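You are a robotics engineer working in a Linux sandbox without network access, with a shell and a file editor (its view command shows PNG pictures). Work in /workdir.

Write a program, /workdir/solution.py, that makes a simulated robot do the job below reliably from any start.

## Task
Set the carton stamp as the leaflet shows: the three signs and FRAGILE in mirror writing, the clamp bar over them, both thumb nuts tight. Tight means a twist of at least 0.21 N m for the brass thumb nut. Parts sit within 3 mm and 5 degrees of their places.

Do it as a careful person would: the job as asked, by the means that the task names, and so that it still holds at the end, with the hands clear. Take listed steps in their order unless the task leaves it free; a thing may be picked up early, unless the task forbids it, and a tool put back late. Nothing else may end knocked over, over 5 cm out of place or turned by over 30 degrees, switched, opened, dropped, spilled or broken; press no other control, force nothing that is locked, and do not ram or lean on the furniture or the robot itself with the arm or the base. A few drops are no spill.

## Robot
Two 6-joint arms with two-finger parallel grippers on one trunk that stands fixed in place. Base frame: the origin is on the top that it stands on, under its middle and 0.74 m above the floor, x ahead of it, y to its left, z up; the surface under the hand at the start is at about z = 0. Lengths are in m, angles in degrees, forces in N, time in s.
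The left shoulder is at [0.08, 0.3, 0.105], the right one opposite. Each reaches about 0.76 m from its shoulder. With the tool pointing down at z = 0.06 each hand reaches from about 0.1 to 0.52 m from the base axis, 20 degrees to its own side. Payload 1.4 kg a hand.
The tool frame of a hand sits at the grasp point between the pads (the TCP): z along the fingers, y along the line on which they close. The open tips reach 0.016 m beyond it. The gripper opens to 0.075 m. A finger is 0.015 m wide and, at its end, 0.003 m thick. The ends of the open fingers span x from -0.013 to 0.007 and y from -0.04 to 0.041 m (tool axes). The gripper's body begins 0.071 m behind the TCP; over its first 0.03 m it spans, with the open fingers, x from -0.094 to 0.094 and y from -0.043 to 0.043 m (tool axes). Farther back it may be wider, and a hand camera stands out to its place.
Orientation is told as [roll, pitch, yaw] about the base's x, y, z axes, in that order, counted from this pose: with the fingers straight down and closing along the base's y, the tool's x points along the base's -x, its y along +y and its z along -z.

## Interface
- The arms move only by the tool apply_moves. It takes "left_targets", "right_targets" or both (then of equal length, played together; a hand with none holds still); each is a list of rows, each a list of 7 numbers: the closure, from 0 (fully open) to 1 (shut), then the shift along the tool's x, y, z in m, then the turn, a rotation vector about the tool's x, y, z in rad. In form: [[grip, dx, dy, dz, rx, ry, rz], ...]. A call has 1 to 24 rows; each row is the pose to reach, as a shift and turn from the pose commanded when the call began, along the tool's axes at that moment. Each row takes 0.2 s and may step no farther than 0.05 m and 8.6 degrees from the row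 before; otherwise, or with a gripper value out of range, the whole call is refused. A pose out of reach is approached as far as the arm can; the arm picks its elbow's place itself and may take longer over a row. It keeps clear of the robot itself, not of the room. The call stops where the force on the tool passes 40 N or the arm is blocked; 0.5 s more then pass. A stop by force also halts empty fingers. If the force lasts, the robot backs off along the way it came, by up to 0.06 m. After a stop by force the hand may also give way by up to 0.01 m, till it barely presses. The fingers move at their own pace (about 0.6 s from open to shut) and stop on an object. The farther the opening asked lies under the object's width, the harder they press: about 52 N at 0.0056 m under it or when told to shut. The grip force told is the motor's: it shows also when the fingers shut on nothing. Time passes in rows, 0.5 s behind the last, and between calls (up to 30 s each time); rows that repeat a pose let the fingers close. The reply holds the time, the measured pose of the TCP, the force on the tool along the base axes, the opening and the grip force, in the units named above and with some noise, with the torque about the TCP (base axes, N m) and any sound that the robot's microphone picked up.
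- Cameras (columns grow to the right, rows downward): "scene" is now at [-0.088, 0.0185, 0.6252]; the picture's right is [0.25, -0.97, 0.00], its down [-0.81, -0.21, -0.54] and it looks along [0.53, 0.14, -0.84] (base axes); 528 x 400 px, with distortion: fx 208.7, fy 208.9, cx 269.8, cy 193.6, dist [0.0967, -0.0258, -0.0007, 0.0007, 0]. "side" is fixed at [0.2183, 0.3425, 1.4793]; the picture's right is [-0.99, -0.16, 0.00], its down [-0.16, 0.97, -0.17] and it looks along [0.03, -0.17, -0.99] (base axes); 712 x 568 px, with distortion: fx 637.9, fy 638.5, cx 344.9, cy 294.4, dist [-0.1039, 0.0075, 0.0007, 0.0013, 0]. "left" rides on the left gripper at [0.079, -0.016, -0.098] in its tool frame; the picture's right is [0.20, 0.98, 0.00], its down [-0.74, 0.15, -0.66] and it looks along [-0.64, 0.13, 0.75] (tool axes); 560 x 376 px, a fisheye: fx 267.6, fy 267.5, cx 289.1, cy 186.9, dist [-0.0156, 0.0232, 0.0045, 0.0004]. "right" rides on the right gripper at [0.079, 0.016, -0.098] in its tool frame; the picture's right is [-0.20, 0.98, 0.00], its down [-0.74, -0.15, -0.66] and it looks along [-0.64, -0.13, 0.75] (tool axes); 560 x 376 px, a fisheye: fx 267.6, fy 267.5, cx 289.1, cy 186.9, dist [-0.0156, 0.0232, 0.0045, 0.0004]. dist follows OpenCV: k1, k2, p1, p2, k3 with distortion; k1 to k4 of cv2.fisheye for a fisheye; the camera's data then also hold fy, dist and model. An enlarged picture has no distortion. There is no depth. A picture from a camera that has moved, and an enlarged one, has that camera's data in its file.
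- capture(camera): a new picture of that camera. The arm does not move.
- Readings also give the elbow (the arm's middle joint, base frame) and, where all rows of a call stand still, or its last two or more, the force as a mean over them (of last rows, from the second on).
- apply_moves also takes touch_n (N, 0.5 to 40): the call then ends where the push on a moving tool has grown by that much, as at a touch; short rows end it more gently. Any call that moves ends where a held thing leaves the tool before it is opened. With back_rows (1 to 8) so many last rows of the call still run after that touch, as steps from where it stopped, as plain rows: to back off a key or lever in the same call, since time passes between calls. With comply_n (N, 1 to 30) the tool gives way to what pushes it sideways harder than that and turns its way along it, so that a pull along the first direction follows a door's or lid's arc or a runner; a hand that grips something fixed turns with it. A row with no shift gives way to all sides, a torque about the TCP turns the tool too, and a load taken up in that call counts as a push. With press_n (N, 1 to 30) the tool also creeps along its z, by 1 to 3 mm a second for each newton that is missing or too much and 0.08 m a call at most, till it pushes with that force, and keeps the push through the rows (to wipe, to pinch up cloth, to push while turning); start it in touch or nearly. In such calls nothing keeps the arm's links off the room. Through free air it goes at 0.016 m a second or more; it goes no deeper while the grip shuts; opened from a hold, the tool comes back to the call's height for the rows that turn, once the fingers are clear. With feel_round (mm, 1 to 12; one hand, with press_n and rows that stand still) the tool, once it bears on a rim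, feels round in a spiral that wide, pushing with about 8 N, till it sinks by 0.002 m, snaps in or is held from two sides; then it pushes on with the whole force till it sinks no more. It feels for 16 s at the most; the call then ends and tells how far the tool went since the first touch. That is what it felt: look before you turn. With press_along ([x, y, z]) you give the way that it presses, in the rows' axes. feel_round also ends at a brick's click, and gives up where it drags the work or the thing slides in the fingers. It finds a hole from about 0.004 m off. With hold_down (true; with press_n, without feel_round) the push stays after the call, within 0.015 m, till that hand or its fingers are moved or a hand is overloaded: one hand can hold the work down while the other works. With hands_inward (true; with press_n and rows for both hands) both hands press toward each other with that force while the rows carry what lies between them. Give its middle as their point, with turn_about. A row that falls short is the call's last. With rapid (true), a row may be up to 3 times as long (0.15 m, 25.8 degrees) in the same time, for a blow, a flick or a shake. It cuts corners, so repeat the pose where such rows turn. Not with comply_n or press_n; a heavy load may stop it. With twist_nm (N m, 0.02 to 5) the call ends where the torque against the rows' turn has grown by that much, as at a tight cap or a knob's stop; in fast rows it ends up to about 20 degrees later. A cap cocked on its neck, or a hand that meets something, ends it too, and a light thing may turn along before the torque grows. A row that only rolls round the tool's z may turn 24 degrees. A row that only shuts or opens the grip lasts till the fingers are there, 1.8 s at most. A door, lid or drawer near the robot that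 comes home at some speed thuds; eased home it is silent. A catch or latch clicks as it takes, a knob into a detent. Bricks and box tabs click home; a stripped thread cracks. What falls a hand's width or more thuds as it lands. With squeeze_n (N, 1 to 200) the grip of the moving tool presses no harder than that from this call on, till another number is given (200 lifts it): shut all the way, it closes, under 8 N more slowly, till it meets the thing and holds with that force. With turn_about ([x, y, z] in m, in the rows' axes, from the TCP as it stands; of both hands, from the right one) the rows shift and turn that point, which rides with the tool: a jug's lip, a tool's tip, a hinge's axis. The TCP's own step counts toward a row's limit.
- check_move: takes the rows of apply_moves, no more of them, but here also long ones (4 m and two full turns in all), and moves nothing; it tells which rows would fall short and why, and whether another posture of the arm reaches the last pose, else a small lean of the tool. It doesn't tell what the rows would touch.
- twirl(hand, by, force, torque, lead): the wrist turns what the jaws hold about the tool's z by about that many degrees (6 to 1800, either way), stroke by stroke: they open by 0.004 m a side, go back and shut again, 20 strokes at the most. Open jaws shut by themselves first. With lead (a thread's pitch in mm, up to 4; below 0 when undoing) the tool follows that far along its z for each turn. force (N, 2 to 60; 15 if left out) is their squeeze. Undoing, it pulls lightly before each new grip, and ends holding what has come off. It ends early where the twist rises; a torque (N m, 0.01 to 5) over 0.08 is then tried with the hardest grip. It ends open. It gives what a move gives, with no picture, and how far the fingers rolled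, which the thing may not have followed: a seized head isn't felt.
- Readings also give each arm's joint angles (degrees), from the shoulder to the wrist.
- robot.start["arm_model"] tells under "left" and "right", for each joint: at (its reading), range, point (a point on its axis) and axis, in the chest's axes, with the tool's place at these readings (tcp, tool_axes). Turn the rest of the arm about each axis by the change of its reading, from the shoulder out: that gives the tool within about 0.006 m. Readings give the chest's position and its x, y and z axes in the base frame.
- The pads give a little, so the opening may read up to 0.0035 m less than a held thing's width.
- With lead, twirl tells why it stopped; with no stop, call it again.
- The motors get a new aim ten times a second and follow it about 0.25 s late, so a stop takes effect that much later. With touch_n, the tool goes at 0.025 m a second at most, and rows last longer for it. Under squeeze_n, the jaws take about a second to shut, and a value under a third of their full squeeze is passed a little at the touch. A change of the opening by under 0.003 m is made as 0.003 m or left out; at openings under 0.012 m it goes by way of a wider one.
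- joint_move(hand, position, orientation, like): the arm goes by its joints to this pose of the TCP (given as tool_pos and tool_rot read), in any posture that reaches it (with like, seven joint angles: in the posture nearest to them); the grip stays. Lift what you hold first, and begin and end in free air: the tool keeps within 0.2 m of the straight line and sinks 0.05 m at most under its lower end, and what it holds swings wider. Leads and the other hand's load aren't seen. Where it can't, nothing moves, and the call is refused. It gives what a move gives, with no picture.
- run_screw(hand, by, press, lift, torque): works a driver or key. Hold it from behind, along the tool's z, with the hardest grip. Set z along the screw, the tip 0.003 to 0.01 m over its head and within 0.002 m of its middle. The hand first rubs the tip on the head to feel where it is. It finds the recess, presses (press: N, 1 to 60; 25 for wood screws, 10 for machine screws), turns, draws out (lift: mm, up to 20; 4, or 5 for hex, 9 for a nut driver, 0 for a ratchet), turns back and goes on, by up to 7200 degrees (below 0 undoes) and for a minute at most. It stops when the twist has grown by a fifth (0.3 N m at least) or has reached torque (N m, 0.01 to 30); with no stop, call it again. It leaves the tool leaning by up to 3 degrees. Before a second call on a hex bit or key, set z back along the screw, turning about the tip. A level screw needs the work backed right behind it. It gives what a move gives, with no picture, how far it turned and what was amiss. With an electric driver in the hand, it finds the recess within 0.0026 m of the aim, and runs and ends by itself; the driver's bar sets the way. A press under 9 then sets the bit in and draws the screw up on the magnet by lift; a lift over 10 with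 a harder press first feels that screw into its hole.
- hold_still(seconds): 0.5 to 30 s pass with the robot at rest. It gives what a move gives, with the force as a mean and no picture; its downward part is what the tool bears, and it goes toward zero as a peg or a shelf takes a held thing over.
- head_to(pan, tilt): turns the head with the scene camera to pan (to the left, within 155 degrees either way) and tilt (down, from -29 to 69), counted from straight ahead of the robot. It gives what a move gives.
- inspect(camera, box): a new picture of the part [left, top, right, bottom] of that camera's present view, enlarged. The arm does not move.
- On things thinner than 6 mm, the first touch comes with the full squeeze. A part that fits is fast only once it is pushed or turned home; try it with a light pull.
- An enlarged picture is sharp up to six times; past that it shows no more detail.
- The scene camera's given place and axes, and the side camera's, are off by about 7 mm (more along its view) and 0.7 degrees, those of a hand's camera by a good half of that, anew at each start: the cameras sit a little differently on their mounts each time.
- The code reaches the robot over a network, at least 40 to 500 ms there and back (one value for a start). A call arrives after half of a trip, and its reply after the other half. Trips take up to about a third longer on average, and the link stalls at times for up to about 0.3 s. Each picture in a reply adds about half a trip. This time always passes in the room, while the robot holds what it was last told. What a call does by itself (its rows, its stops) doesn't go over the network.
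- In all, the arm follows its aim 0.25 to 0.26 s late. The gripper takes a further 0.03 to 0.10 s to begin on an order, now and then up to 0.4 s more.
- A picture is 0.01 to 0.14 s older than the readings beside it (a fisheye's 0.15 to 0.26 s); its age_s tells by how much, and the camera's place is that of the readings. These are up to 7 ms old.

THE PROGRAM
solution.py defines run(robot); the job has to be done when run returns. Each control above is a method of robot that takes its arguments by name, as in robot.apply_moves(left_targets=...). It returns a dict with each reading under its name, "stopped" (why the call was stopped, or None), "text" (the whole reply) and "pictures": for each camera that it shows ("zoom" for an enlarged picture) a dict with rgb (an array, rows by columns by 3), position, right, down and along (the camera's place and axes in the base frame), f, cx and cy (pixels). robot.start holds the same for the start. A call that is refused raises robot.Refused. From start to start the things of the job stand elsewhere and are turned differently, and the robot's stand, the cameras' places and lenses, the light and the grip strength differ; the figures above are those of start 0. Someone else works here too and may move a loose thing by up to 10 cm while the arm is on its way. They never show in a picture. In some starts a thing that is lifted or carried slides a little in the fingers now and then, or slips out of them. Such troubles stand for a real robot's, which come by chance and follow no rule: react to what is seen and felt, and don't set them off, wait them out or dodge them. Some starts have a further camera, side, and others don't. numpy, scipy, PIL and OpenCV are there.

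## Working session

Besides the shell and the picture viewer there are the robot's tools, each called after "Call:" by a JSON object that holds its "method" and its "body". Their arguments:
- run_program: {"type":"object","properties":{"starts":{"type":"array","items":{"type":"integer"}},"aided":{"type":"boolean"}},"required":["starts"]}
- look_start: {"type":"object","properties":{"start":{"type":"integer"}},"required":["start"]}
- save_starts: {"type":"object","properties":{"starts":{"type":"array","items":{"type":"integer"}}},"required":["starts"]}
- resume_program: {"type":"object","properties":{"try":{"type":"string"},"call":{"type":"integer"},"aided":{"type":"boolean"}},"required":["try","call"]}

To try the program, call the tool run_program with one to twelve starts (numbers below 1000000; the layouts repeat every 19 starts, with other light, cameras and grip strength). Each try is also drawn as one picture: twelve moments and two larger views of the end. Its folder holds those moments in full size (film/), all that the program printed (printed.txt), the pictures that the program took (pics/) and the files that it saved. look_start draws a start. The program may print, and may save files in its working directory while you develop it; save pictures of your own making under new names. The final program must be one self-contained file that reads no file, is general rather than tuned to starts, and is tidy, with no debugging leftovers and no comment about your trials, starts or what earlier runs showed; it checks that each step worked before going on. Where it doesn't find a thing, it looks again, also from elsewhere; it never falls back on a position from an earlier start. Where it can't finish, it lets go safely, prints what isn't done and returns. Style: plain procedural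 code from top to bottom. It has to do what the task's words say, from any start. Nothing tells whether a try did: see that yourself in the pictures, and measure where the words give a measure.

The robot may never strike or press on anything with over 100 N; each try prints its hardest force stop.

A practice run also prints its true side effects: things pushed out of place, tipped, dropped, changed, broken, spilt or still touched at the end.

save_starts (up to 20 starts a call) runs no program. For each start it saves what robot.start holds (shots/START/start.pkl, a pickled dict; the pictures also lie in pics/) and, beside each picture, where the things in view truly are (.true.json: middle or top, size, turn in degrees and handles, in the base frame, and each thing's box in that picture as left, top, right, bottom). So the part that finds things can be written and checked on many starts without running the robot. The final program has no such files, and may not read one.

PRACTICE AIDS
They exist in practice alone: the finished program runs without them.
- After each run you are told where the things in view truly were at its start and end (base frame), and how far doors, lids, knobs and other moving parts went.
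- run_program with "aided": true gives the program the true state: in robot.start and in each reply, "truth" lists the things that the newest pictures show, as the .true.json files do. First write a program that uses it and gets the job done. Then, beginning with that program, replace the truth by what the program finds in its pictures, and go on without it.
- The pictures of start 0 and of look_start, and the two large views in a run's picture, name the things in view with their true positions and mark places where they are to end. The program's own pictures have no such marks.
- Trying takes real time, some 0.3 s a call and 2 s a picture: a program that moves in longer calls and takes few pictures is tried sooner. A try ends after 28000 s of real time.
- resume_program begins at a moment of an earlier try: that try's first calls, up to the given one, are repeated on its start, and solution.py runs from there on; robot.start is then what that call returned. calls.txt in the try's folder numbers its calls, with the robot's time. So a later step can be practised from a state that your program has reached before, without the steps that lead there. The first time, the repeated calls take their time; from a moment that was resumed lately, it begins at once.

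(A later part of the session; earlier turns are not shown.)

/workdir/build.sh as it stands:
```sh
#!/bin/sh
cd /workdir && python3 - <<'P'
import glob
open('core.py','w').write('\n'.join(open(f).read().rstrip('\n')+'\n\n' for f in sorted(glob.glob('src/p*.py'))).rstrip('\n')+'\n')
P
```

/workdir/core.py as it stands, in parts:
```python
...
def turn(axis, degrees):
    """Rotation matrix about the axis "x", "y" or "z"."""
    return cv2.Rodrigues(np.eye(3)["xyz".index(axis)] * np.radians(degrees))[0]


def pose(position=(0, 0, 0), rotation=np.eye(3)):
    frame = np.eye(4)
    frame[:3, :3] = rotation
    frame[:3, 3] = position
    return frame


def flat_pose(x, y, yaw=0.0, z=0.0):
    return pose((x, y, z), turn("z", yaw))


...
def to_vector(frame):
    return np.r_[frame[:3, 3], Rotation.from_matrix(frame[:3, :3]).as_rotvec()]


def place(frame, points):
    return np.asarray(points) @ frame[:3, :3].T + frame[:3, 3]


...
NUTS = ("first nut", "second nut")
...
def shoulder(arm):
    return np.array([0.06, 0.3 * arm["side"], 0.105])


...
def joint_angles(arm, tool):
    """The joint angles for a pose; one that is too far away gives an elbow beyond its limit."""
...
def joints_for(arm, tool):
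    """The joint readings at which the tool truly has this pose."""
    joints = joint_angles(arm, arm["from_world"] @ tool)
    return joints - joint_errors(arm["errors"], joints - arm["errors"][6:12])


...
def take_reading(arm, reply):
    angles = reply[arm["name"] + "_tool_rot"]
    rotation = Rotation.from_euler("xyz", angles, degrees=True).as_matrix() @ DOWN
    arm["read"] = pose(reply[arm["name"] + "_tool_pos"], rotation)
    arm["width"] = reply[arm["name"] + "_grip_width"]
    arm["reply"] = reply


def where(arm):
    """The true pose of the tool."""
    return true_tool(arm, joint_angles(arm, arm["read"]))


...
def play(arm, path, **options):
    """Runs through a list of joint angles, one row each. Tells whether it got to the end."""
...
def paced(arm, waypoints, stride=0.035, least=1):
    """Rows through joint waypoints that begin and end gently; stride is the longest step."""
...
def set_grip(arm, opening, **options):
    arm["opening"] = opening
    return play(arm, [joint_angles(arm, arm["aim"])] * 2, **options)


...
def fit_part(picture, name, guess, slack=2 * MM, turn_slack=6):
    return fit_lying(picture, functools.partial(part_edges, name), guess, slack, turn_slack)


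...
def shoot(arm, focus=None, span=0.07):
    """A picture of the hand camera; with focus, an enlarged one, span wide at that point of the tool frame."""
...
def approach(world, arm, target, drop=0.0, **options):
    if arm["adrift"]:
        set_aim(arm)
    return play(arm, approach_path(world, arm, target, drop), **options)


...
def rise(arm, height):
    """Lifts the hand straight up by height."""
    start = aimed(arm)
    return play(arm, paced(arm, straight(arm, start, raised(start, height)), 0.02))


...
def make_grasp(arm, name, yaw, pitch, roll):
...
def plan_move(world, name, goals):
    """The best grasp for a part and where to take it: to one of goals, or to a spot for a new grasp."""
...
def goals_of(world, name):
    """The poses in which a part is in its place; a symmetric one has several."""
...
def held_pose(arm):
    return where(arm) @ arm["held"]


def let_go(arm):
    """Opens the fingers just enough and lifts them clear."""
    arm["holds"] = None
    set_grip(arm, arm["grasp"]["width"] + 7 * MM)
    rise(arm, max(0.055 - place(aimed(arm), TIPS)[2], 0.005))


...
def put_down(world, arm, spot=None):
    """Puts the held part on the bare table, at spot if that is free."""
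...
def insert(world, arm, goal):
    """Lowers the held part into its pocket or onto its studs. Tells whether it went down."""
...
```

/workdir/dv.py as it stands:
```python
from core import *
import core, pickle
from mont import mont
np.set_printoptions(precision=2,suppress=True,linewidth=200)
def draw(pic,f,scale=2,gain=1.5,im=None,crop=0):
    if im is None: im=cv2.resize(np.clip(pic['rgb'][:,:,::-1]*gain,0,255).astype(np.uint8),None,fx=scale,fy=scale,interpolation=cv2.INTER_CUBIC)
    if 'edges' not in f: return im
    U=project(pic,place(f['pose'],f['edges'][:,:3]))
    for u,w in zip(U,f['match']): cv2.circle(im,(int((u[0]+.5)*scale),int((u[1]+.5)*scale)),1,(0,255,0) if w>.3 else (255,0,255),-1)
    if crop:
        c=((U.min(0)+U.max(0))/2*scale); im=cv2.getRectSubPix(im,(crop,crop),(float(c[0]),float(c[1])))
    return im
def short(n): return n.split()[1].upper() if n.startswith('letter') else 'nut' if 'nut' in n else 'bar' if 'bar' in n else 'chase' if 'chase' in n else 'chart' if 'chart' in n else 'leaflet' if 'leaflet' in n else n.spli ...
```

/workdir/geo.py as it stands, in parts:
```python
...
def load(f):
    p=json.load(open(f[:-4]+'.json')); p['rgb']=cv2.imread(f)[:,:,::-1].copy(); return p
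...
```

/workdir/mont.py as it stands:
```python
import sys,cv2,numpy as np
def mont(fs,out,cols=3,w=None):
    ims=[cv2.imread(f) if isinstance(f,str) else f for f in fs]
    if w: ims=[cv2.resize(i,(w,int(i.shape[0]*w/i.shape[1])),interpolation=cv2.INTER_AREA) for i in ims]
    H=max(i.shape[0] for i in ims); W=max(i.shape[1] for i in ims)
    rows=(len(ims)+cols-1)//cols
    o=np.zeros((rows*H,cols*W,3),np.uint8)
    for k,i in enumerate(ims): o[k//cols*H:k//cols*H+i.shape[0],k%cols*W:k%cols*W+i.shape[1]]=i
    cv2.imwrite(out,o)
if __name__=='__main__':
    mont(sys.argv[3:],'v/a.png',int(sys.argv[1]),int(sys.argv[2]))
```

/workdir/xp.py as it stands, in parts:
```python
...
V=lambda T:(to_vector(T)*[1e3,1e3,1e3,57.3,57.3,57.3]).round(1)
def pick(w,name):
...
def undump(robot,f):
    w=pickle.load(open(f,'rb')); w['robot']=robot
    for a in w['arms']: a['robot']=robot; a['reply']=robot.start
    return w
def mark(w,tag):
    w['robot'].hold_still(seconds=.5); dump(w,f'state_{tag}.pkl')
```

```bash
cd /workdir && ls runs/016_start2 runs/016_start2/film && tail -5 runs/016_start2/calls.txt && tail -3 runs/016_start0/calls.txt && tail -40 runs/016_start2/printed.txt
```

```text
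runs/016_start2:
calls.txt
film
film.png
pics
printed.txt
solution.py
state_bar.pkl
state_nuts.pkl

runs/016_start2/film:
00_0s.png
01_17s.png
02_59s.png
03_91s.png
04_118s.png
05_160s.png
06_230s.png
07_287s.png
08_360s.png
09_456s.png
10_632s.png
11_703s.png
322 694.7 s apply_moves
323 697.6 s apply_moves
324 699.1 s apply_moves
325 701.1 s apply_moves
326 702.5 s hold_still
382 724.9 s apply_moves
383 726.3 s apply_moves
384 727.5 s hold_still
held I 0.29 [ 1.3 -0.  -1.1  2.  -2.   0.5]
held I 0.39 [ 0.2  0.  -0.  -0.2 -0.2 -0.1]
PLAN I 488.9 right 90 0.0 [ 0.29 -0.12  0.01]
look I 0.4 [-0.2 -1.4  0.1] 0.4
grasp [-0.4  1.5  0.4] 0.0211
held I 0.45 [-0.2  0.2 -0.7  0.3  0.8  0.2]
held I 0.58 [ 0.1  0.1  0.1 -0.   0.2  0. ]
chase 0.64 107 [-0.43 -0.32 -0.12  0.12 -0.02  0.11]
  line [[0.1, 1.2, -0.7], [0.1, 1.2, -0.6]]
  line [[-0.4, 0.9, -1.3], [-0.5, 1.0, -1.2]]
  line [[-0.5, 0.4, -0.6], [-0.4, 0.2, -0.7]]
  sunk [[-0.0, -0.0, 0.1], [0.0, -0.1, 0.1]] [0.9, 1.0, 4.4] None
PLAN L 576.4 right 90 12.0 [ 0.29 -0.1   0.01]
look L 0.43 [-3.5 -0.2  0.7] 0.2
grasp [-1.1  0.7 -0.3] 0.0211
held L 0.55 [ 0.3  0.4 -0.9  0.4 -0.2  0.1]
held L 0.71 [ 0.1 -0.  -0.2  0.   0.  -0. ]
chase 0.67 95 [-1.33 -1.43  0.68  0.04 -0.04  0.15]
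  line [[-0.0, 0.9, -0.4], [-0.1, 0.9, -0.3]]
  line [[-0.5, 0.1, -0.1], [-0.6, 0.2, -0.3]]
  sunk [[0.5, 0.1, 0.2], [0.4, 0.2, 0.2]] [2.3, 2.8, 4.4] None
PLAN E 533.2 left 270 20.0 [ 0.29 -0.07  0.01]
look E 0.47 [-5.9  1.1  0.2] 0.7
grasp [-0.4 -0.7  1.8] 0.0207
held E 0.44 [-0.4  0.4  0.   0.5  2.  -0.2]
held E 0.33 [ 2.1 -0.5 -2.6  0.5 -2.7 -0.1]
chase 0.54 60 [-0.83  0.98 -0.16  0.    0.05 -0.1 ]
  line [[-0.6, -0.1, -0.5], [-0.6, 0.0, -0.4]]
  sunk [[-0.9, 0.3, 1.9], [-0.9, 0.4, 1.9]] [1.5, -0.6, 5.0] None
PLAN bar 616.6 right 0 10.0 [ 0.32 -0.15  0.01]
bar_in 0.65 271
grasp [-0.2  1.1 -0.8] 0.0148
held bar 0.63 [ 0.4  0.4 -0.8  0.1 -0.3  0.1]
held bar 0.76 [ 0.1  0.  -0.1 -0.  -0.1 -0. ]
chase 0.67 123 [-0.46  0.37 -0.04  0.08 -0.09  0.03]
  line [[-1.8, 1.1, -4.0], [-1.2, 1.1, -2.9]]
  line [[-0.8, 0.6, -0.7], [-1.0, 0.6, 0.0]]
  line [[-0.3, -0.5, -0.9], [-0.3, -0.5, -1.0]]
  sunk [[0.4, 0.0, 0.0], [0.7, 0.0, 0.3]] [0.7, 1.0, 3.5] None
['glass', 'umbrella', 'arrows', 'F', 'R', 'A', 'G', 'I', 'L', 'E', 'bar']
```

View /workdir/start0/pics/000_scene.png

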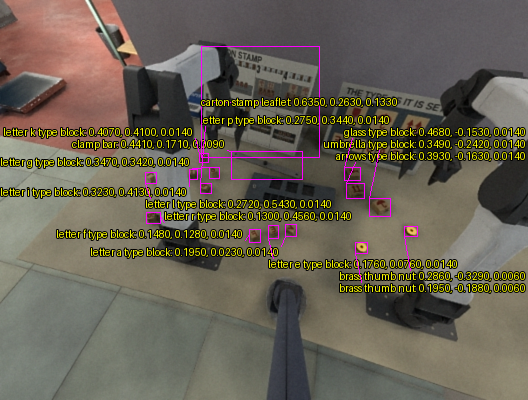

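```bash
cd /workdir && ./build.sh && cat > solution.py <<'E'
import sys; sys.path.insert(0,'/workdir')
from xp import *
def run(robot):
    w=undump(robot,'/workdir/runs/016_start2/state_nuts.pkl')
    print({k:(v[:2,3]*1e3).round().tolist() for k,v in w['parts'].items() if 'nut' in k})
    w['studs']=dict(zip(NUTS,(0,1) if w['parts'][NUTS[0]][1,3]>w['parts'][NUTS[1]][1,3] else (1,0)))
    name=NUTS[0]
    for _ in range(4):
        grasp, goal = plan_move(w, name, goals_of(w, name)); arm=grasp['arm']
        print("PLAN", name, arm["reply"]["clock"], arm["name"], grasp["yaw"], grasp["lean"], goal[:3, 3].round(3))
        if not pick(w,name,grasp): continue
        if goal[2,3]==0: put_down(w,arm,goal); continue
        print(insert(w,arm,goal)); break
    print(joint_angles(arm,arm['read']).round(1))
    shoot(arm,place(arm['held'],(0,0,.005)),.09)
    w['goal']=goal; w['gi']={k:v for k,v in grasp.items() if k!='arm'}
    mark(w,'on')
    for k in range(4):
        r=robot.twirl(hand=arm['name'],by=720,lead=1.25,torque=.3); take_reading(arm,r); print(r['text'][:900] if k==0 else r['text'][:330]); print(V(where(arm)),joint_angles(arm,arm['read']).round(1))
        shoot(arm,place(arm['held'],(0,0,.005)),.09)
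E
```

```text
(no output)
```

Call:
{"method": "resume_program", "body": {"try": "016_start2", "call": 326, "aided": true}}

```text
start 2: the program crashed; ended at 703 s after 0 calls; force stops 0; side effects: none; picture: runs/017_start2/film.png
truly, at the start (base frame, m): letter f type block middle [0.231, 0.063, 0.014], turned -172.0 degrees; letter r type block middle [0.526, -0.166, 0.014], turned -178.0 degrees; letter a type block middle [0.081, 0.007, 0.014], turned -176.0 degrees; letter g type block middle [0.138, 0.154, 0.014], turned 59.0 degrees; letter i type block middle [0.308, 0.195, 0.014], turned 80.0 degrees; letter l type block middle [0.14, -0.157, 0.014], turned -122.0 degrees; letter e type block middle [0.451, 0.0, 0.014], turned 3.0 degrees; arrows type block middle [0.291, -0.563, 0.014], turned 176.0 degrees; umbrella type block middle [0.198, -0.289, 0.014], turned 10.0 degrees; glass type block middle [0.204, -0.406, 0.014], turned -88.0 degrees; clamp bar middle [0.419, -0.234, 0.009], turned -91.0 degrees; brass thumb nut middle [0.344, -0.432, 0.006], turned 50.0 degrees; brass thumb nut middle [0.517, -0.049, 0.006], turned 180.0 degrees; letter k type block middle [0.407, 0.21, 0.014], turned -90.0 degrees; iron type chase middle [0.327, -0.15, 0.015], turned -90.0 degrees; letter p type block middle [0.275, 0.144, 0.014], turned 0.0 degrees
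truly, at the end (base frame, m): letter f type block middle [0.294, -0.226, 0.019], turned -90.0 degrees; letter r type block middle [0.294, -0.201, 0.019], turned -89.0 degrees; letter a type block middle [0.294, -0.176, 0.019], turned -90.0 degrees; letter g type block middle [0.294, -0.15, 0.019], turned -90.0 degrees; letter i type block middle [0.294, -0.125, 0.019], turned -90.0 degrees; letter l type block middle [0.294, -0.099, 0.019], turned -90.0 degrees; letter e type block middle [0.294, -0.074, 0.019], turned -90.0 degrees; arrows type block middle [0.353, -0.208, 0.019], turned -90.0 degrees; umbrella type block middle [0.353, -0.15, 0.019], turned -90.0 degrees; glass type block middle [0.353, -0.092, 0.019], turned -90.0 degrees; clamp bar middle [0.321, -0.15, 0.023], turned -90.0 degrees; brass thumb nut middle [0.344, -0.432, 0.006], turned 50.0 degrees; brass thumb nut middle [0.517, -0.049, 0.006], turned 180.0 degrees; iron type chase middle [0.327, -0.15, 0.015], turned -90.0 degrees; letter p type block middle [0.275, 0.144, 0.014], turned 0.0 degrees; letter k type block middle [0.407, 0.21, 0.014], turned -90.0 degrees
{'first nut': [352.0, -437.0], 'second nut': [529.0, -49.0]}
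PLAN first nut 702.5 right 270 0.0 [ 0.32 -0.28  0.02]
Traceback (most recent call last):
  File "solution.py", line 11, in run
    if not pick(w,name,grasp): continue
           ~~~~^^^^^^^^^^^^^^
TypeError: pick() takes 2 positional arguments but 3 were given
```

```bash
cd /workdir && cat > xp.py <<'E'
from dv import *
import core
V=lambda T:(to_vector(T)*[1e3,1e3,1e3,57.3,57.3,57.3]).round(1)
def dump(w,f='state.pkl'):
    strip=lambda d:{k:v for k,v in d.items() if k not in('robot','reply')}
    def sa(a):
        a=strip(a)
        if 'grasp' in a: a['grasp']={k:v for k,v in a['grasp'].items() if k!='arm'}
        return a
    pickle.dump(dict(strip(w),arms=[sa(a) for a in w['arms']]),open(f,'wb'))
def undump(robot,f):
    w=pickle.load(open(f,'rb')); w['robot']=robot
    for a in w['arms']:
        a['robot']=robot; a['reply']=robot.start
        if 'grasp' in a: a['grasp']['arm']=a
    return w
def mark(w,tag):
    w['robot'].hold_still(seconds=.5); dump(w,f'state_{tag}.pkl')
E
```

```text
(no output)
```

Call:
{"method": "resume_program", "body": {"try": "016_start2", "call": 326, "aided": true}}

```text
start 2: the program ran to its end; ended at 993 s after 24 calls; force stops 0; side effects: none; picture: runs/018_start2/film.png
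truly, at the start (base frame, m): letter f type block middle [0.231, 0.063, 0.014], turned -172.0 degrees; letter r type block middle [0.526, -0.166, 0.014], turned -178.0 degrees; letter a type block middle [0.081, 0.007, 0.014], turned -176.0 degrees; letter g type block middle [0.138, 0.154, 0.014], turned 59.0 degrees; letter i type block middle [0.308, 0.195, 0.014], turned 80.0 degrees; letter l type block middle [0.14, -0.157, 0.014], turned -122.0 degrees; letter e type block middle [0.451, 0.0, 0.014], turned 3.0 degrees; arrows type block middle [0.291, -0.563, 0.014], turned 176.0 degrees; umbrella type block middle [0.198, -0.289, 0.014], turned 10.0 degrees; glass type block middle [0.204, -0.406, 0.014], turned -88.0 degrees; clamp bar middle [0.419, -0.234, 0.009], turned -91.0 degrees; brass thumb nut middle [0.344, -0.432, 0.006], turned 50.0 degrees; brass thumb nut middle [0.517, -0.049, 0.006], turned 180.0 degrees; letter k type block middle [0.407, 0.21, 0.014], turned -90.0 degrees; iron type chase middle [0.327, -0.15, 0.015], turned -90.0 degrees; letter p type block middle [0.275, 0.144, 0.014], turned 0.0 degrees
truly, at the end (base frame, m): letter f type block middle [0.294, -0.226, 0.019], turned -90.0 degrees; letter r type block middle [0.294, -0.201, 0.019], turned -89.0 degrees; letter a type block middle [0.294, -0.176, 0.019], turned -90.0 degrees; letter g type block middle [0.294, -0.15, 0.019], turned -90.0 degrees; letter i type block middle [0.294, -0.125, 0.019], turned -90.0 degrees; letter l type block middle [0.294, -0.099, 0.019], turned -90.0 degrees; letter e type block middle [0.294, -0.074, 0.019], turned -90.0 degrees; arrows type block middle [0.353, -0.208, 0.019], turned -90.0 degrees; umbrella type block middle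 [0.353, -0.15, 0.019], turned -90.0 degrees; glass type block middle [0.353, -0.092, 0.019], turned -90.0 degrees; clamp bar middle [0.32, -0.149, 0.023], turned -90.0 degrees; brass thumb nut middle [0.32, -0.278, 0.033], turned 43.0 degrees; brass thumb nut middle [0.517, -0.049, 0.006], turned 180.0 degrees; iron type chase middle [0.327, -0.15, 0.015], turned -90.0 degrees; type setting chart middle [0.632, -0.417, 0.107], turned -75.0 degrees; letter p type block middle [0.275, 0.144, 0.014], turned 0.0 degrees
0.32 -0.28  0.02]
look first nut 0.79 [-5.8  4.7  3.7] 0.3
grasp [-0.   0.7 -1.1] 0.0263
held first nut 0.9 [ 0.3  0.2 -0.1 -0.1 -0.3  0.2]
held first nut 0.95 [ 0.1 -0.   0.1 -0.  -0.1 -0. ]
chase 0.68 55 [ 0.01  0.4   0.15 -0.08  0.02  0.01]
  line [[-0.2, 0.9, -0.8]]
  line [[0.1, -0.2, -1.3]]
  sunk [[0.4, 0.3, -1.9]] [1.5, -1.7, 3.7] None
True
[ -5.3   1.1 122.3  56.9  88.9  87.2]
clock: 789.8
left_tool_pos: [0.1018, 0.5115, 0.1236]
left_tool_rot: [2.7, 0.5, 77.2]
left_force: [-0.1, 0.6, -0.1]
left_torque: [0.01, -0.04, -0.01]
left_grip_width: 0.0289
left_grip_force: 0.1
left_joint angles: [-76.9, -2.3, 0.0, 107.3, 75.5, 92.7, 0.3]
left_elbow: [0.0622, 0.3089, 0.369]
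right_tool_pos: [0.3209, -0.2813, 0.0334]
right_tool_rot: [-1.5, 0.7, -122.3]
right_force: [-0.7, 0.1, 1.1]
right_torque: [-0.05, 0.02, 0.21]
right_grip_width: 0.0377
right_grip_force: 11.1
right_joint angles: [-5.3, -2.4, 0.0, 128.4, 55.0, 88.7, 116.9]
right_elbow: [0.069, -0.301, 0.3689]
chest position: [0.0, 0.0001, 0.1048]
chest axes: [[1.0, 0.0, 0.0], [0.0, 1.0, 0.0], [0.0, 0.0, 1.0]]
head pan, tilt: [-0.1, 55.1]
fingers rolled: 3.0
strokes: 3
stopped: the arm has no room for the strokes
[ 319.6 -280.6   33.4 -154.9  -90.3    0.6] [ -5.4  -2.4 128.4  55.   88.7 116.9]
clock: 848.9
left_tool_pos: [0.1016, 0.5112, 0.1239]
left_tool_rot: [2.7, 0.5, 77.2]
left_force: [0.8, 0.3, -1.0]
left_mean force: [-0.02, 0.15, -0.16]
left_torque: [0.02, -0.02, 0.0]
left_grip_width: 0.0289
left_grip_force: 0.0
left_joint angles: [-76.9, -2.4, 0.0, 107.3, 75.6, 92.7, 0.4]
left_elbow: [0.0622, 0.3089, 0.369]
rig
[ 318.  -285.3   43.3 -154.9  -85.7    2.3] [ -7.2  -1.8 125.6  59.4  87.5 117.6]
clock: 915.5
left_tool_pos: [0.1014, 0.511, 0.1241]
left_tool_rot: [2.8, 0.5, 77.3]
left_force: [0.5, -0.6, 0.1]
left_mean force: [0.2, 0.25, 0.04]
left_torque: [0.04, 0.04, 0.0]
left_grip_width: 0.0289
left_grip_force: 0.1
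left_joint angles: [-76.9, -2.4, 0.0, 107.3, 75.6, 92.7, 0.4]
left_elbow: [0.0622, 0.3089, 0.369]
right_to
[ 320.1 -285.4   41.8 -134.9 -115.5    0.5] [ -8.    1.8 122.6  58.   87.6  93.6]
clock: 992.0
left_tool_pos: [0.101, 0.5108, 0.1242]
left_tool_rot: [2.8, 0.5, 77.3]
left_force: [0.0, -0.8, -0.8]
left_mean force: [0.25, 0.09, 0.04]
left_torque: [0.04, 0.0, -0.01]
left_grip_width: 0.0289
left_grip_force: 0.1
left_joint angles: [-76.9, -2.5, 0.0, 107.3, 75.6, 92.8, 0.4]
left_elbow: [0.062, 0.308, 0.3689]
right_
[ 318.6 -287.3   46.6 -155.1  -84.3    1.8] [ -8.   -1.9 125.   60.2  86.9 117.6]
```

```bash
cd /workdir && head -8 runs/018_start2/printed.txt; ls runs/018_start2/pics | tail -20; cat runs/018_start2/calls.txt | tail -16; cd runs/018_start2/pics; python3 /workdir/mont.py 3 1500 $(ls *.png | tail -6); ls /workdir/v/a.png v/a.png 2>/dev/null
```

```text
{'first nut': [352.0, -437.0], 'second nut': [529.0, -49.0]}
PLAN first nut 702.5 right 270 0.0 [ 0.32 -0.28  0.02]
look first nut 0.79 [-5.8  4.7  3.7] 0.3
grasp [-0.   0.7 -1.1] 0.0263
held first nut 0.9 [ 0.3  0.2 -0.1 -0.1 -0.3  0.2]
held first nut 0.95 [ 0.1 -0.   0.1 -0.  -0.1 -0. ]
chase 0.68 55 [ 0.01  0.4   0.15 -0.08  0.02  0.01]
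  line [[-0.2, 0.9, -0.8]]
377_right.json
377_right.png
378_zoom.json
378_zoom.png
382_zoom.json
382_zoom.png
384_zoom.json
384_zoom.png
385_right.json
385_right.png
390_zoom.json
390_zoom.png
394_zoom.json
394_zoom.png
397_zoom.json
397_zoom.png
400_zoom.json
400_zoom.png
403_zoom.json
403_zoom.png
335 720.8 s inspect
336 721.5 s capture
337 725.5 s apply_moves
338 727.2 s apply_moves
339 730.9 s apply_moves
340 732.8 s apply_moves
341 733.2 s inspect
342 734.8 s hold_still
343 789.8 s twirl
344 790.2 s inspect
345 848.9 s twirl
346 849.3 s inspect
347 915.5 s twirl
348 915.9 s inspect
349 992.0 s twirl
350 992.4 s inspect
/workdir/v/a.png
```

View /workdir/v/a.png

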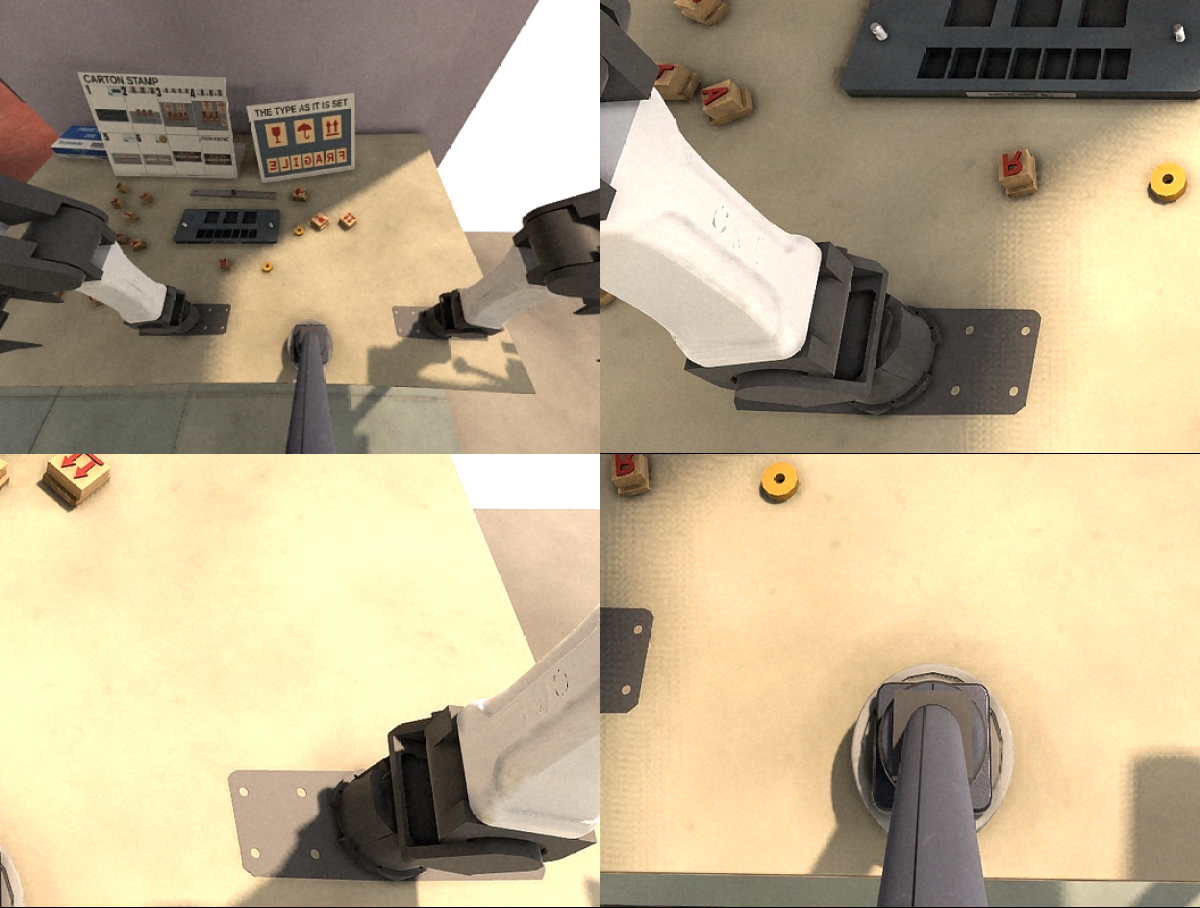

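```bash
cd /workdir && sed -n 9,14p runs/018_start2/printed.txt
```

```text
  line [[0.1, -0.2, -1.3]]
  sunk [[0.4, 0.3, -1.9]] [1.5, -1.7, 3.7] None
True
[ -5.3   1.1 122.3  56.9  88.9  87.2]
clock: 789.8
left_tool_pos: [0.1018, 0.5115, 0.1236]
```

```bash
cd /workdir && cat mont.py; python3 mont.py 3 500 $(ls runs/018_start2/pics/*.png | tail -6); ls -la v/a.png
```

```text
import sys,cv2,numpy as np
def mont(fs,out,cols=3,w=None):
    ims=[cv2.imread(f) if isinstance(f,str) else f for f in fs]
    if w: ims=[cv2.resize(i,(w,int(i.shape[0]*w/i.shape[1])),interpolation=cv2.INTER_AREA) for i in ims]
    H=max(i.shape[0] for i in ims); W=max(i.shape[1] for i in ims)
    rows=(len(ims)+cols-1)//cols
    o=np.zeros((rows*H,cols*W,3),np.uint8)
    for k,i in enumerate(ims): o[k//cols*H:k//cols*H+i.shape[0],k%cols*W:k%cols*W+i.shape[1]]=i
    cv2.imwrite(out,o)
if __name__=='__main__':
    mont(sys.argv[3:],'v/a.png',int(sys.argv[1]),int(sys.argv[2]))
-rw-r--r-- 1 agent agent 1478856 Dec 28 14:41 v/a.png
```

View /workdir/v/a.png

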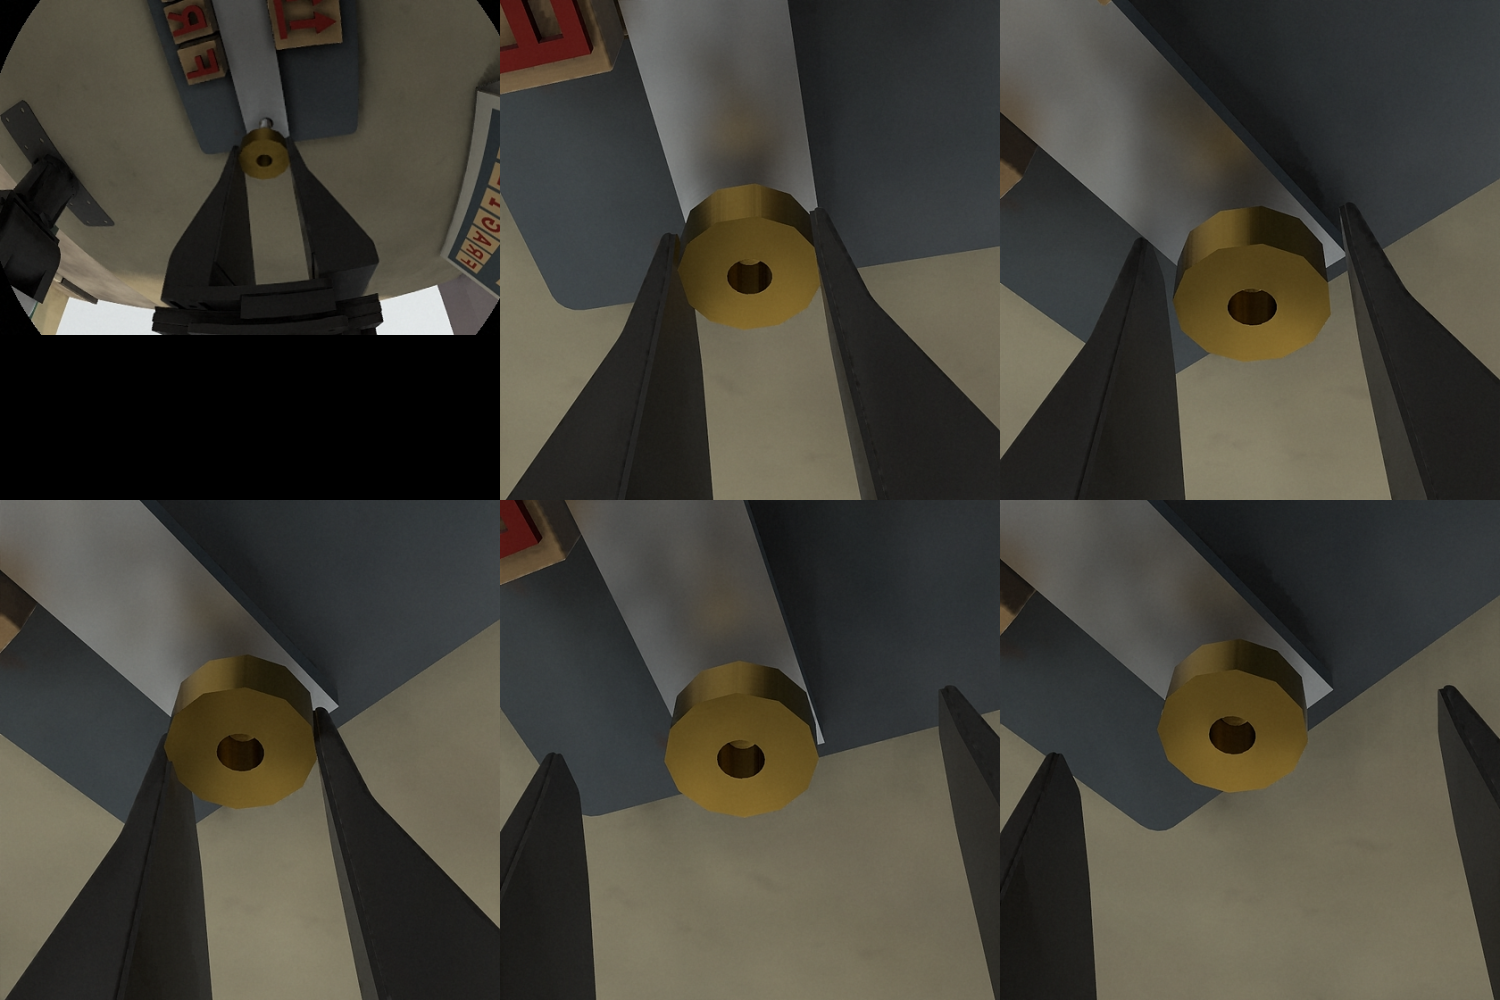

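```bash
cd /workdir
cat > solution.py <<'E'
import sys; sys.path.insert(0,'/workdir')
from xp import *
def tw(r,arm): return {k:r[k] for k in r if k not in('text','pictures','truth') and not k.startswith(('left','right','chest','head')) or k in(arm['name']+'_torque',arm['name']+'_grip_width',arm['name']+'_force')}
def run(robot):
    w=undump(robot,'/workdir/runs/018_start2/state_on.pkl'); arm=w['arms'][1]
    nut=held_pose(arm); print(V(nut),V(arm['held']))
    let_go(arm)
    tool=flat_pose(*nut[:2,3],0,nut[2,3])@make_grasp(arm,NUTS[0],0,0,0)['tool']
    approach(w,arm,tool,.03); print(joint_angles(arm,arm['read']).round(1),V(where(arm)))
    shoot(arm,TIPS,.09)
    mark(w,'mid')
    for k in range(4):
        r=robot.twirl(hand=arm['name'],by=720,lead=1.25,torque=.3); take_reading(arm,r); print(tw(r,arm)); print(V(where(arm)),joint_angles(arm,arm['read']).round(1))
        shoot(arm,TIPS,.09)
E
```

```text
(no output)
```

Call:
{"method": "resume_program", "body": {"try": "018_start2", "call": 342, "aided": true}}

```text
start 2: the program ran to its end; ended at 968 s after 14 calls; force stops 0; side effects: stamp chase is still touched; picture: runs/019_start2/film.png
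truly, at the start (base frame, m): letter f type block middle [0.231, 0.063, 0.014], turned -172.0 degrees; letter r type block middle [0.526, -0.166, 0.014], turned -178.0 degrees; letter a type block middle [0.081, 0.007, 0.014], turned -176.0 degrees; letter g type block middle [0.138, 0.154, 0.014], turned 59.0 degrees; letter i type block middle [0.308, 0.195, 0.014], turned 80.0 degrees; letter l type block middle [0.14, -0.157, 0.014], turned -122.0 degrees; letter e type block middle [0.451, 0.0, 0.014], turned 3.0 degrees; arrows type block middle [0.291, -0.563, 0.014], turned 176.0 degrees; umbrella type block middle [0.198, -0.289, 0.014], turned 10.0 degrees; glass type block middle [0.204, -0.406, 0.014], turned -88.0 degrees; clamp bar middle [0.419, -0.234, 0.009], turned -91.0 degrees; brass thumb nut middle [0.344, -0.432, 0.006], turned 50.0 degrees; brass thumb nut middle [0.517, -0.049, 0.006], turned 180.0 degrees; letter k type block middle [0.407, 0.21, 0.014], turned -90.0 degrees; iron type chase middle [0.327, -0.15, 0.015], turned -90.0 degrees; letter p type block middle [0.275, 0.144, 0.014], turned 0.0 degrees
truly, at the end (base frame, m): letter f type block middle [0.294, -0.226, 0.019], turned -90.0 degrees; letter r type block middle [0.294, -0.2, 0.019], turned -90.0 degrees; letter a type block middle [0.294, -0.176, 0.019], turned -90.0 degrees; letter g type block middle [0.294, -0.15, 0.019], turned -90.0 degrees; letter i type block middle [0.294, -0.125, 0.019], turned -90.0 degrees; letter l type block middle [0.294, -0.099, 0.019], turned -90.0 degrees; letter e type block middle [0.294, -0.074, 0.019], turned -90.0 degrees; arrows type block middle [0.353, -0.208, 0.019], turned -90.0 degrees; umbrella type block middle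 [0.353, -0.15, 0.019], turned -90.0 degrees; glass type block middle [0.353, -0.092, 0.019], turned -90.0 degrees; clamp bar middle [0.32, -0.149, 0.023], turned -90.0 degrees; brass thumb nut middle [0.32, -0.278, 0.032], turned -59.0 degrees; brass thumb nut middle [0.517, -0.049, 0.006], turned 180.0 degrees; iron type chase middle [0.327, -0.15, 0.015], turned -90.0 degrees; type setting chart middle [0.632, -0.417, 0.107], turned -75.0 degrees; letter p type block middle [0.275, 0.144, 0.014], turned 0.0 degrees
[ 321.2 -277.6   27.9   -0.2   -0.1   -0. ] [ -0.4   0.2  17.1 126.8 127.5   0.3]
[  3.7  10.3 111.8  58.2  88.9   6.5] [ 321.4 -276.9   46.1    0.1  179.9    0. ]
{'stopped': 'the arm has no room for the strokes', 'clock': 782.3, 'right_force': [2.0, 1.1, 0.3], 'right_torque': [-0.07, 0.02, 0.03], 'right_grip_width': 0.0274, 'fingers rolled': 106.0, 'strokes': 5}
[ 320.  -282.8   40.7 -155.5  -89.7    2.8] [ -5.2  -2.1 126.1  58.   89.6 117.6]
{'stopped': None, 'clock': 846.5, 'right_force': [-0.9, 1.6, 6.1], 'right_torque': [-0.19, -0.05, 0.01], 'right_grip_width': 0.0747, 'fingers rolled': 3.0, 'strokes': 3}
[ 308.  -279.    32.3 -153.3  -87.8    2.9] [ -6.1  -2.5 128.9  57.3  87.4 117. ]
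{'stopped': None, 'clock': 918.4, 'right_force': [-0.3, 0.1, 0.4], 'right_torque': [-0.07, 0.0, 0.02], 'right_grip_width': 0.0751, 'fingers rolled': 3.0, 'strokes': 3}
[ 318.3 -289.    34.5 -156.5  -87.6    1.9] [ -6.9  -2.4 128.   56.   89.3 117.4]
{'stopped': 'the grip shut on nothing', 'clock': 967.5, 'right_force': [0.6, -0.9, 1.9], 'right_torque': [0.03, -0.02, 0.02], 'right_grip_width': 0.0, 'fingers rolled': 0.0, 'strokes': 0}
[ 317.  -303.7   30.3  158.8   84.    -4. ] [ -9.1  -1.9 128.3  55.7  90.9 118. ]
```

```bash
cd /workdir
cat > solution.py <<'E'
import sys; sys.path.insert(0,'/workdir')
from xp import *
def run(robot):
    w=undump(robot,'/workdir/runs/018_start2/state_on.pkl'); arm=w['arms'][1]
    nut=held_pose(arm); let_go(arm)
    x,y=place(w['chase'],STUDS[1])[:2]
    mid=np.degrees(np.arctan2(y-shoulder(arm)[1],x-shoulder(arm)[0]))
    G=make_grasp(arm,NUTS[0],0,0,0)['tool']; z=.022
    T=lambda a: flat_pose(x,y,mid+a,z)@G
    path=lambda a,b: paced(arm,[joints_for(arm,T(k)) for k in np.linspace(a,b,21)])
    arm['opening']=.046
    approach(w,arm,T(90),.03); print(joint_angles(arm,arm['read']).round(1),V(where(arm)))
    for k in range(16):
        p=shoot(arm,TIPS,.09); f=fit_part(p,NUTS[0],nut,2*MM,15); nut=f['pose']
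        set_grip(arm,0); w0=arm['width']; t0=arm['reply']['right_torque'][2]
        ok=play(arm,path(90,-90),twist_nm=.3); r=arm['reply']
        print(k,r['clock'],round(f['share'],2),V(nut),w0,t0,'->',ok,r['stopped'],r['right_force'],r['right_torque'][2],(where(arm)[:3,3]*1e3).round(1),round(joint_angles(arm,arm['read'])[5]))
        if not ok: break
        set_grip(arm,.046); play(arm,path(-90,90))
        if k==7: mark(w,'half')
    print(r['text'][-400:])
    mark(w,'tight')
    print(arm['reply']['right_torque'])
    set_grip(arm,.046); p=shoot(arm,TIPS,.09); f=fit_part(p,NUTS[0],nut,2*MM,15); print(V(f['pose'])); rise(arm,.05)
E
```

```text
(no output)
```

Call:
{"method": "resume_program", "body": {"try": "018_start2", "call": 342, "aided": true}}

```text
start 2: the program ran to its end; ended at 977 s after 96 calls; force stops 0; side effects: none; picture: runs/020_start2/film.png
truly, at the start (base frame, m): letter f type block middle [0.231, 0.063, 0.014], turned -172.0 degrees; letter r type block middle [0.526, -0.166, 0.014], turned -178.0 degrees; letter a type block middle [0.081, 0.007, 0.014], turned -176.0 degrees; letter g type block middle [0.138, 0.154, 0.014], turned 59.0 degrees; letter i type block middle [0.308, 0.195, 0.014], turned 80.0 degrees; letter l type block middle [0.14, -0.157, 0.014], turned -122.0 degrees; letter e type block middle [0.451, 0.0, 0.014], turned 3.0 degrees; arrows type block middle [0.291, -0.563, 0.014], turned 176.0 degrees; umbrella type block middle [0.198, -0.289, 0.014], turned 10.0 degrees; glass type block middle [0.204, -0.406, 0.014], turned -88.0 degrees; clamp bar middle [0.419, -0.234, 0.009], turned -91.0 degrees; brass thumb nut middle [0.344, -0.432, 0.006], turned 50.0 degrees; brass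 thumb nut middle [0.517, -0.049, 0.006], turned 180.0 degrees; letter k type block middle [0.407, 0.21, 0.014], turned -90.0 degrees; iron type chase middle [0.327, -0.15, 0.015], turned -90.0 degrees; letter p type block middle [0.275, 0.144, 0.014], turned 0.0 degrees
truly, at the end (base frame, m): letter f type block middle [0.294, -0.226, 0.019], turned -90.0 degrees; letter r type block middle [0.294, -0.201, 0.019], turned -89.0 degrees; letter a type block middle [0.294, -0.176, 0.019], turned -90.0 degrees; letter g type block middle [0.294, -0.15, 0.019], turned -90.0 degrees; letter i type block middle [0.294, -0.125, 0.019], turned -90.0 degrees; letter l type block middle [0.294, -0.099, 0.019], turned -90.0 degrees; letter e type block middle [0.294, -0.074, 0.019], turned -90.0 degrees; arrows type block middle [0.353, -0.208, 0.019], turned -90.0 degrees; umbrella type block middle [0.353, -0.15, 0.019], turned -90.0 degrees; glass type block middle [0.353, -0.092, 0.019], turned -90.0 degrees; clamp bar middle [0.321, -0.15, 0.022], turned -90.0 degrees; brass thumb nut middle [0.32, -0.278, 0.025], turned 37.0 degrees; brass thumb nut middle [0.517, -0.049, 0.006], turned 180.0 degrees; iron type chase middle [0.327, -0.15, 0.015], turned -90.0 degrees; type setting chart middle [0.632, -0.417, 0.107], turned -75.0 degrees; letter p type block middle [0.275, 0.144, 0.014], turned 0.0 degrees
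[ 13.7   2.4 122.2  55.7  88.5 -78.1] [ 320.9 -277.2   38.9 -132.2  122.1    0.4]
0 756.6 0.81 [ 320.3 -279.    27.9   -0.    -0.    -0.1] 0.0263 0.0 -> True None [-0.3, -0.5, 0.5] 0.13 [ 321.1 -280.7   38.8] 82
1 775.3 0.82 [ 320.3 -278.8   27.8   -0.    -0.     3.2] 0.0263 -0.02 -> True None [4.1, 0.2, -0.2] 0.08 [ 321.3 -280.3   38.6] 82
2 793.4 0.82 [ 320.4 -278.6   27.2    0.    -0.1    5.3] 0.0263 -0.04 -> True None [3.6, 0.3, 1.1] 0.09 [ 321.3 -279.    38.7] 82
3 811.6 0.8 [ 320.5 -278.8   26.6    0.    -0.1    6.3] 0.0263 -0.01 -> True None [2.2, 0.7, 0.7] 0.05 [ 321.3 -280.4   38.6] 82
4 829.8 0.82 [ 320.1 -278.8   26.     0.    -0.1    6.2] 0.0263 -0.01 -> True None [1.6, 1.1, -0.8] 0.05 [ 321.1 -279.8   39.6] 82
5 847.9 0.75 [ 320.3 -278.5   25.3   -0.    -0.1    8.5] 0.0263 -0.01 -> True None [3.0, -0.3, 1.4] 0.07 [ 321.2 -279.3   39.6] 82
6 866.1 0.74 [ 320.4 -278.7   24.8    0.    -0.1   10. ] 0.0263 0.01 -> True None [-0.4, -1.0, -0.3] 0.04 [ 320.9 -279.6   39.2] 82
7 884.2 0.74 [ 320.3 -278.8   24.    -0.    -0.1    9.2] 0.0263 -0.02 -> True None [3.9, 0.3, 1.7] 0.09 [ 321.5 -280.4   39.4] 82
8 903.7 0.73 [ 320.4 -278.8   23.6    0.    -0.     9.1] 0.0263 0.02 -> True None [2.9, -1.2, 1.8] 0.07 [ 321.2 -280.    38.8] 82
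9 921.9 0.75 [ 320.1 -278.7   22.9    0.    -0.2    7.9] 0.0263 -0.07 -> True None [3.3, -0.4, 2.1] 0.05 [ 321.3 -279.1   38.9] 82
10 940.0 0.7 [ 320.3 -278.9   22.2    0.1   -0.2    7.7] 0.0263 0.01 -> True None [4.0, -1.5, 0.9] 0.08 [ 321.4 -280.1   39. ] 82
11 958.6 0.62 [ 320.2 -278.5   21.3    0.1   -0.2    7.8] 0.0263 -0.03 -> True None [4.3, 0.0, 1.6] 0.08 [ 321.3 -279.5   39.2] 82
12 971.7 0.63 [ 320.2 -278.5   20.7    0.1   -0.2    8.4] 0.0263 0.01 -> False stopped in row 5 (right hand): the torque grew by the amount asked; the commanded pose is now the measured one [1.7, 1.6, 1.0] 0.01 [ 320.7 -279.1   39.1] -63
_joint angles: [13.2, 4.7, 0.0, 119.8, 55.8, 89.5, -63.1]
right_elbow: [0.0998, -0.291, 0.368]
right joints allow a turn about the tool's z of: [190.0, -50.0]
chest position: [0.0, 0.0001, 0.1048]
chest axes: [[1.0, 0.0, 0.0], [0.0, 1.0, 0.0], [0.0, 0.0, 1.0]]
head pan, tilt: [-0.1, 55.1]
stopped in row 5 (right hand): the torque grew by the amount asked; the commanded pose is now the measured one
[-0.12, -0.16, 0.01]
[ 320.  -279.5   20.9    0.1   -0.2   12.3]
```

```bash
cd /workdir && grep hold_still runs/020_start2/calls.txt
cat > solution.py <<'E'
import sys; sys.path.insert(0,'/workdir')
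from xp import *
def run(robot):
    w=undump(robot,'/workdir/runs/020_start2/state_tight.pkl'); arm=w['arms'][1]
    print([t for t in robot.start.get('truth',[]) if 'nut' in str(t)][:1])
    arm['aim']=arm['read']; T0=where(arm); 
    for a in list(range(2,42,3)):
        play(arm,[joints_for(arm,T0@pose(rotation=turn('z',a)))]*4); r=arm['reply']
        print(a,r['stopped'],r['right_force'],r['right_torque'],V(inv(T0)@where(arm)),(joint_angles(arm,arm['aim'])-joint_angles(arm,arm['read'])).round(1),[l for l in r['text'].split('\n') if 'sound' in l or 'hear' in l or 'crack' in l])
        if a in(2,20,38): shoot(arm,TIPS,.07)
    set_grip(arm,.046); shoot(arm,TIPS,.07); rise(arm,.05)
E
```

```text
306 652.9 s hold_still
326 702.5 s hold_still
342 734.8 s hold_still
403 894.4 s hold_still
435 973.1 s hold_still
```

Call:
{"method": "resume_program", "body": {"try": "020_start2", "call": 435, "aided": true}}

```text
start 2: the program ran to its end; ended at 1003 s after 20 calls; force stops 0; side effects: none; picture: runs/021_start2/film.png
truly, at the start (base frame, m): letter f type block middle [0.231, 0.063, 0.014], turned -172.0 degrees; letter r type block middle [0.526, -0.166, 0.014], turned -178.0 degrees; letter a type block middle [0.081, 0.007, 0.014], turned -176.0 degrees; letter g type block middle [0.138, 0.154, 0.014], turned 59.0 degrees; letter i type block middle [0.308, 0.195, 0.014], turned 80.0 degrees; letter l type block middle [0.14, -0.157, 0.014], turned -122.0 degrees; letter e type block middle [0.451, 0.0, 0.014], turned 3.0 degrees; arrows type block middle [0.291, -0.563, 0.014], turned 176.0 degrees; umbrella type block middle [0.198, -0.289, 0.014], turned 10.0 degrees; glass type block middle [0.204, -0.406, 0.014],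 turned -88.0 degrees; clamp bar middle [0.419, -0.234, 0.009], turned -91.0 degrees; brass thumb nut middle [0.344, -0.432, 0.006], turned 50.0 degrees; brass thumb nut middle [0.517, -0.049, 0.006], turned 180.0 degrees; letter k type block middle [0.407, 0.21, 0.014], turned -90.0 degrees; iron type chase middle [0.327, -0.15, 0.015], turned -90.0 degrees; letter p type block middle [0.275, 0.144, 0.014], turned 0.0 degrees
truly, at the end (base frame, m): letter f type block middle [0.294, -0.226, 0.019], turned -90.0 degrees; letter r type block middle [0.294, -0.2, 0.019], turned -89.0 degrees; letter a type block middle [0.294, -0.176, 0.019], turned -90.0 degrees; letter g type block middle [0.294, -0.15, 0.019], turned -90.0 degrees; letter i type block middle [0.294, -0.124, 0.019], turned -90.0 degrees; letter l type block middle [0.294, -0.099, 0.019], turned -90.0 degrees; letter e type block middle [0.294, -0.074, 0.019], turned -90.0 degrees; arrows type block middle [0.353, -0.208, 0.019], turned -90.0 degrees; umbrella type block middle [0.353, -0.15, 0.019], turned -90.0 degrees; glass type block middle [0.353, -0.092, 0.019], turned -90.0 degrees; clamp bar middle [0.321, -0.15, 0.022], turned -90.0 degrees; brass thumb nut middle [0.32, -0.278, 0.025], turned 27.0 degrees; brass thumb nut middle [0.517, -0.049, 0.006], turned 180.0 degrees; iron type chase middle [0.327, -0.15, 0.015], turned -90.0 degrees; type setting chart middle [0.632, -0.417, 0.107], turned -75.0 degrees; letter p type block middle [0.275, 0.144, 0.014], turned 0.0 degrees
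[{'name': 'brass thumb nut', 'centre': [0.32, -0.278, 0.025], 'size': [0.028, 0.028, 0.011], 'yaw': 37.0, 'tilt': 0, 'foot_top_z': [0.02, 0.031]}]
2 None [-1.5, -0.4, 0.5] [-0.11, -0.19, 0.17] [ 0.3  0.3 -0.2 -0.1 -0.   0.2] [-0.1  0.3 -0.3 -0.1  0.   1.7] []
5 None [-1.6, -2.1, 0.3] [0.03, 0.15, 0.43] [ 0.4  0.2 -0.1  0.   0.1  1.3] [-0.3  0.6 -0.6  0.  -0.1  3.4] []
8 None [-2.4, -1.7, -0.1] [0.04, 0.26, 0.49] [0.2 0.2 0.  0.  0.2 3.6] [-0.4  0.6 -0.7  0.  -0.1  4. ] []
11 None [-3.1, 0.0, 0.1] [0.03, 0.23, 0.59] [ 0.4  0.2 -0.1  0.   0.1  5.9] [-0.4  0.7 -0.8  0.  -0.1  4.7] []
14 None [-2.1, -0.8, 0.0] [0.1, 0.26, 0.66] [ 0.3  0.2 -0.1 -0.   0.5  8.5] [-0.7  0.5 -0.7 -0.1 -0.4  4.8] []
17 None [-0.6, -0.8, 1.0] [0.05, 0.27, 0.71] [ 0.2  0.1 -0.1  0.1  0.4 10.9] [-0.8  0.7 -0.8  0.  -0.4  5.3] []
20 None [-3.3, 0.1, 0.6] [-0.07, 0.14, 0.67] [ 0.5  0.2 -0.  -0.1  0.3 14.1] [-0.6  0.6 -0.7 -0.1 -0.2  5.3] []
23 None [-2.5, -0.3, 0.4] [0.04, 0.18, 0.61] [ 0.3  0.2 -0.   0.   0.1 17.6] [-0.6  0.6 -0.7  0.  -0.1  4.8] []
26 None [-2.2, -0.3, 1.4] [0.01, 0.21, 0.49] [-0.1  0.1  0.1  0.3 -0.  21.2] [-0.6  0.7 -0.9  0.4 -0.1  4.2] []
29 None [-2.6, -1.0, 0.6] [0.03, 0.21, 0.39] [-0.2 -0.   0.   0.1  0.2 25.1] [-0.6  0.3 -0.4  0.1 -0.2  3.3] []
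32 None [-0.9, 0.5, 0.1] [0.04, 0.22, 0.32] [-0.   0.   0.1  0.3 -0.1 28.8] [-0.4  0.6 -0.6  0.4 -0.1  2.8] []
35 None [-2.5, -0.6, 0.5] [0.07, 0.23, 0.25] [ 0.3  0.2  0.1  0.2  0.1 32.1] [-0.4  0.4 -0.5  0.2 -0.2  2.5] []
38 None [-2.7, 0.5, -1.0] [-0.02, 0.04, 0.25] [ 0.3  0.3  0.1  0.3 -0.  35.2] [-0.4  0.5 -0.6  0.3 -0.1  2.4] []
41 None [-2.9, -0.7, 0.9] [-0.05, 0.09, 0.34] [ 0.2  0.1  0.1  0.2 -0.3 37.4] [-0.4  0.6 -0.7  0.4  0.1  3.2] []
```

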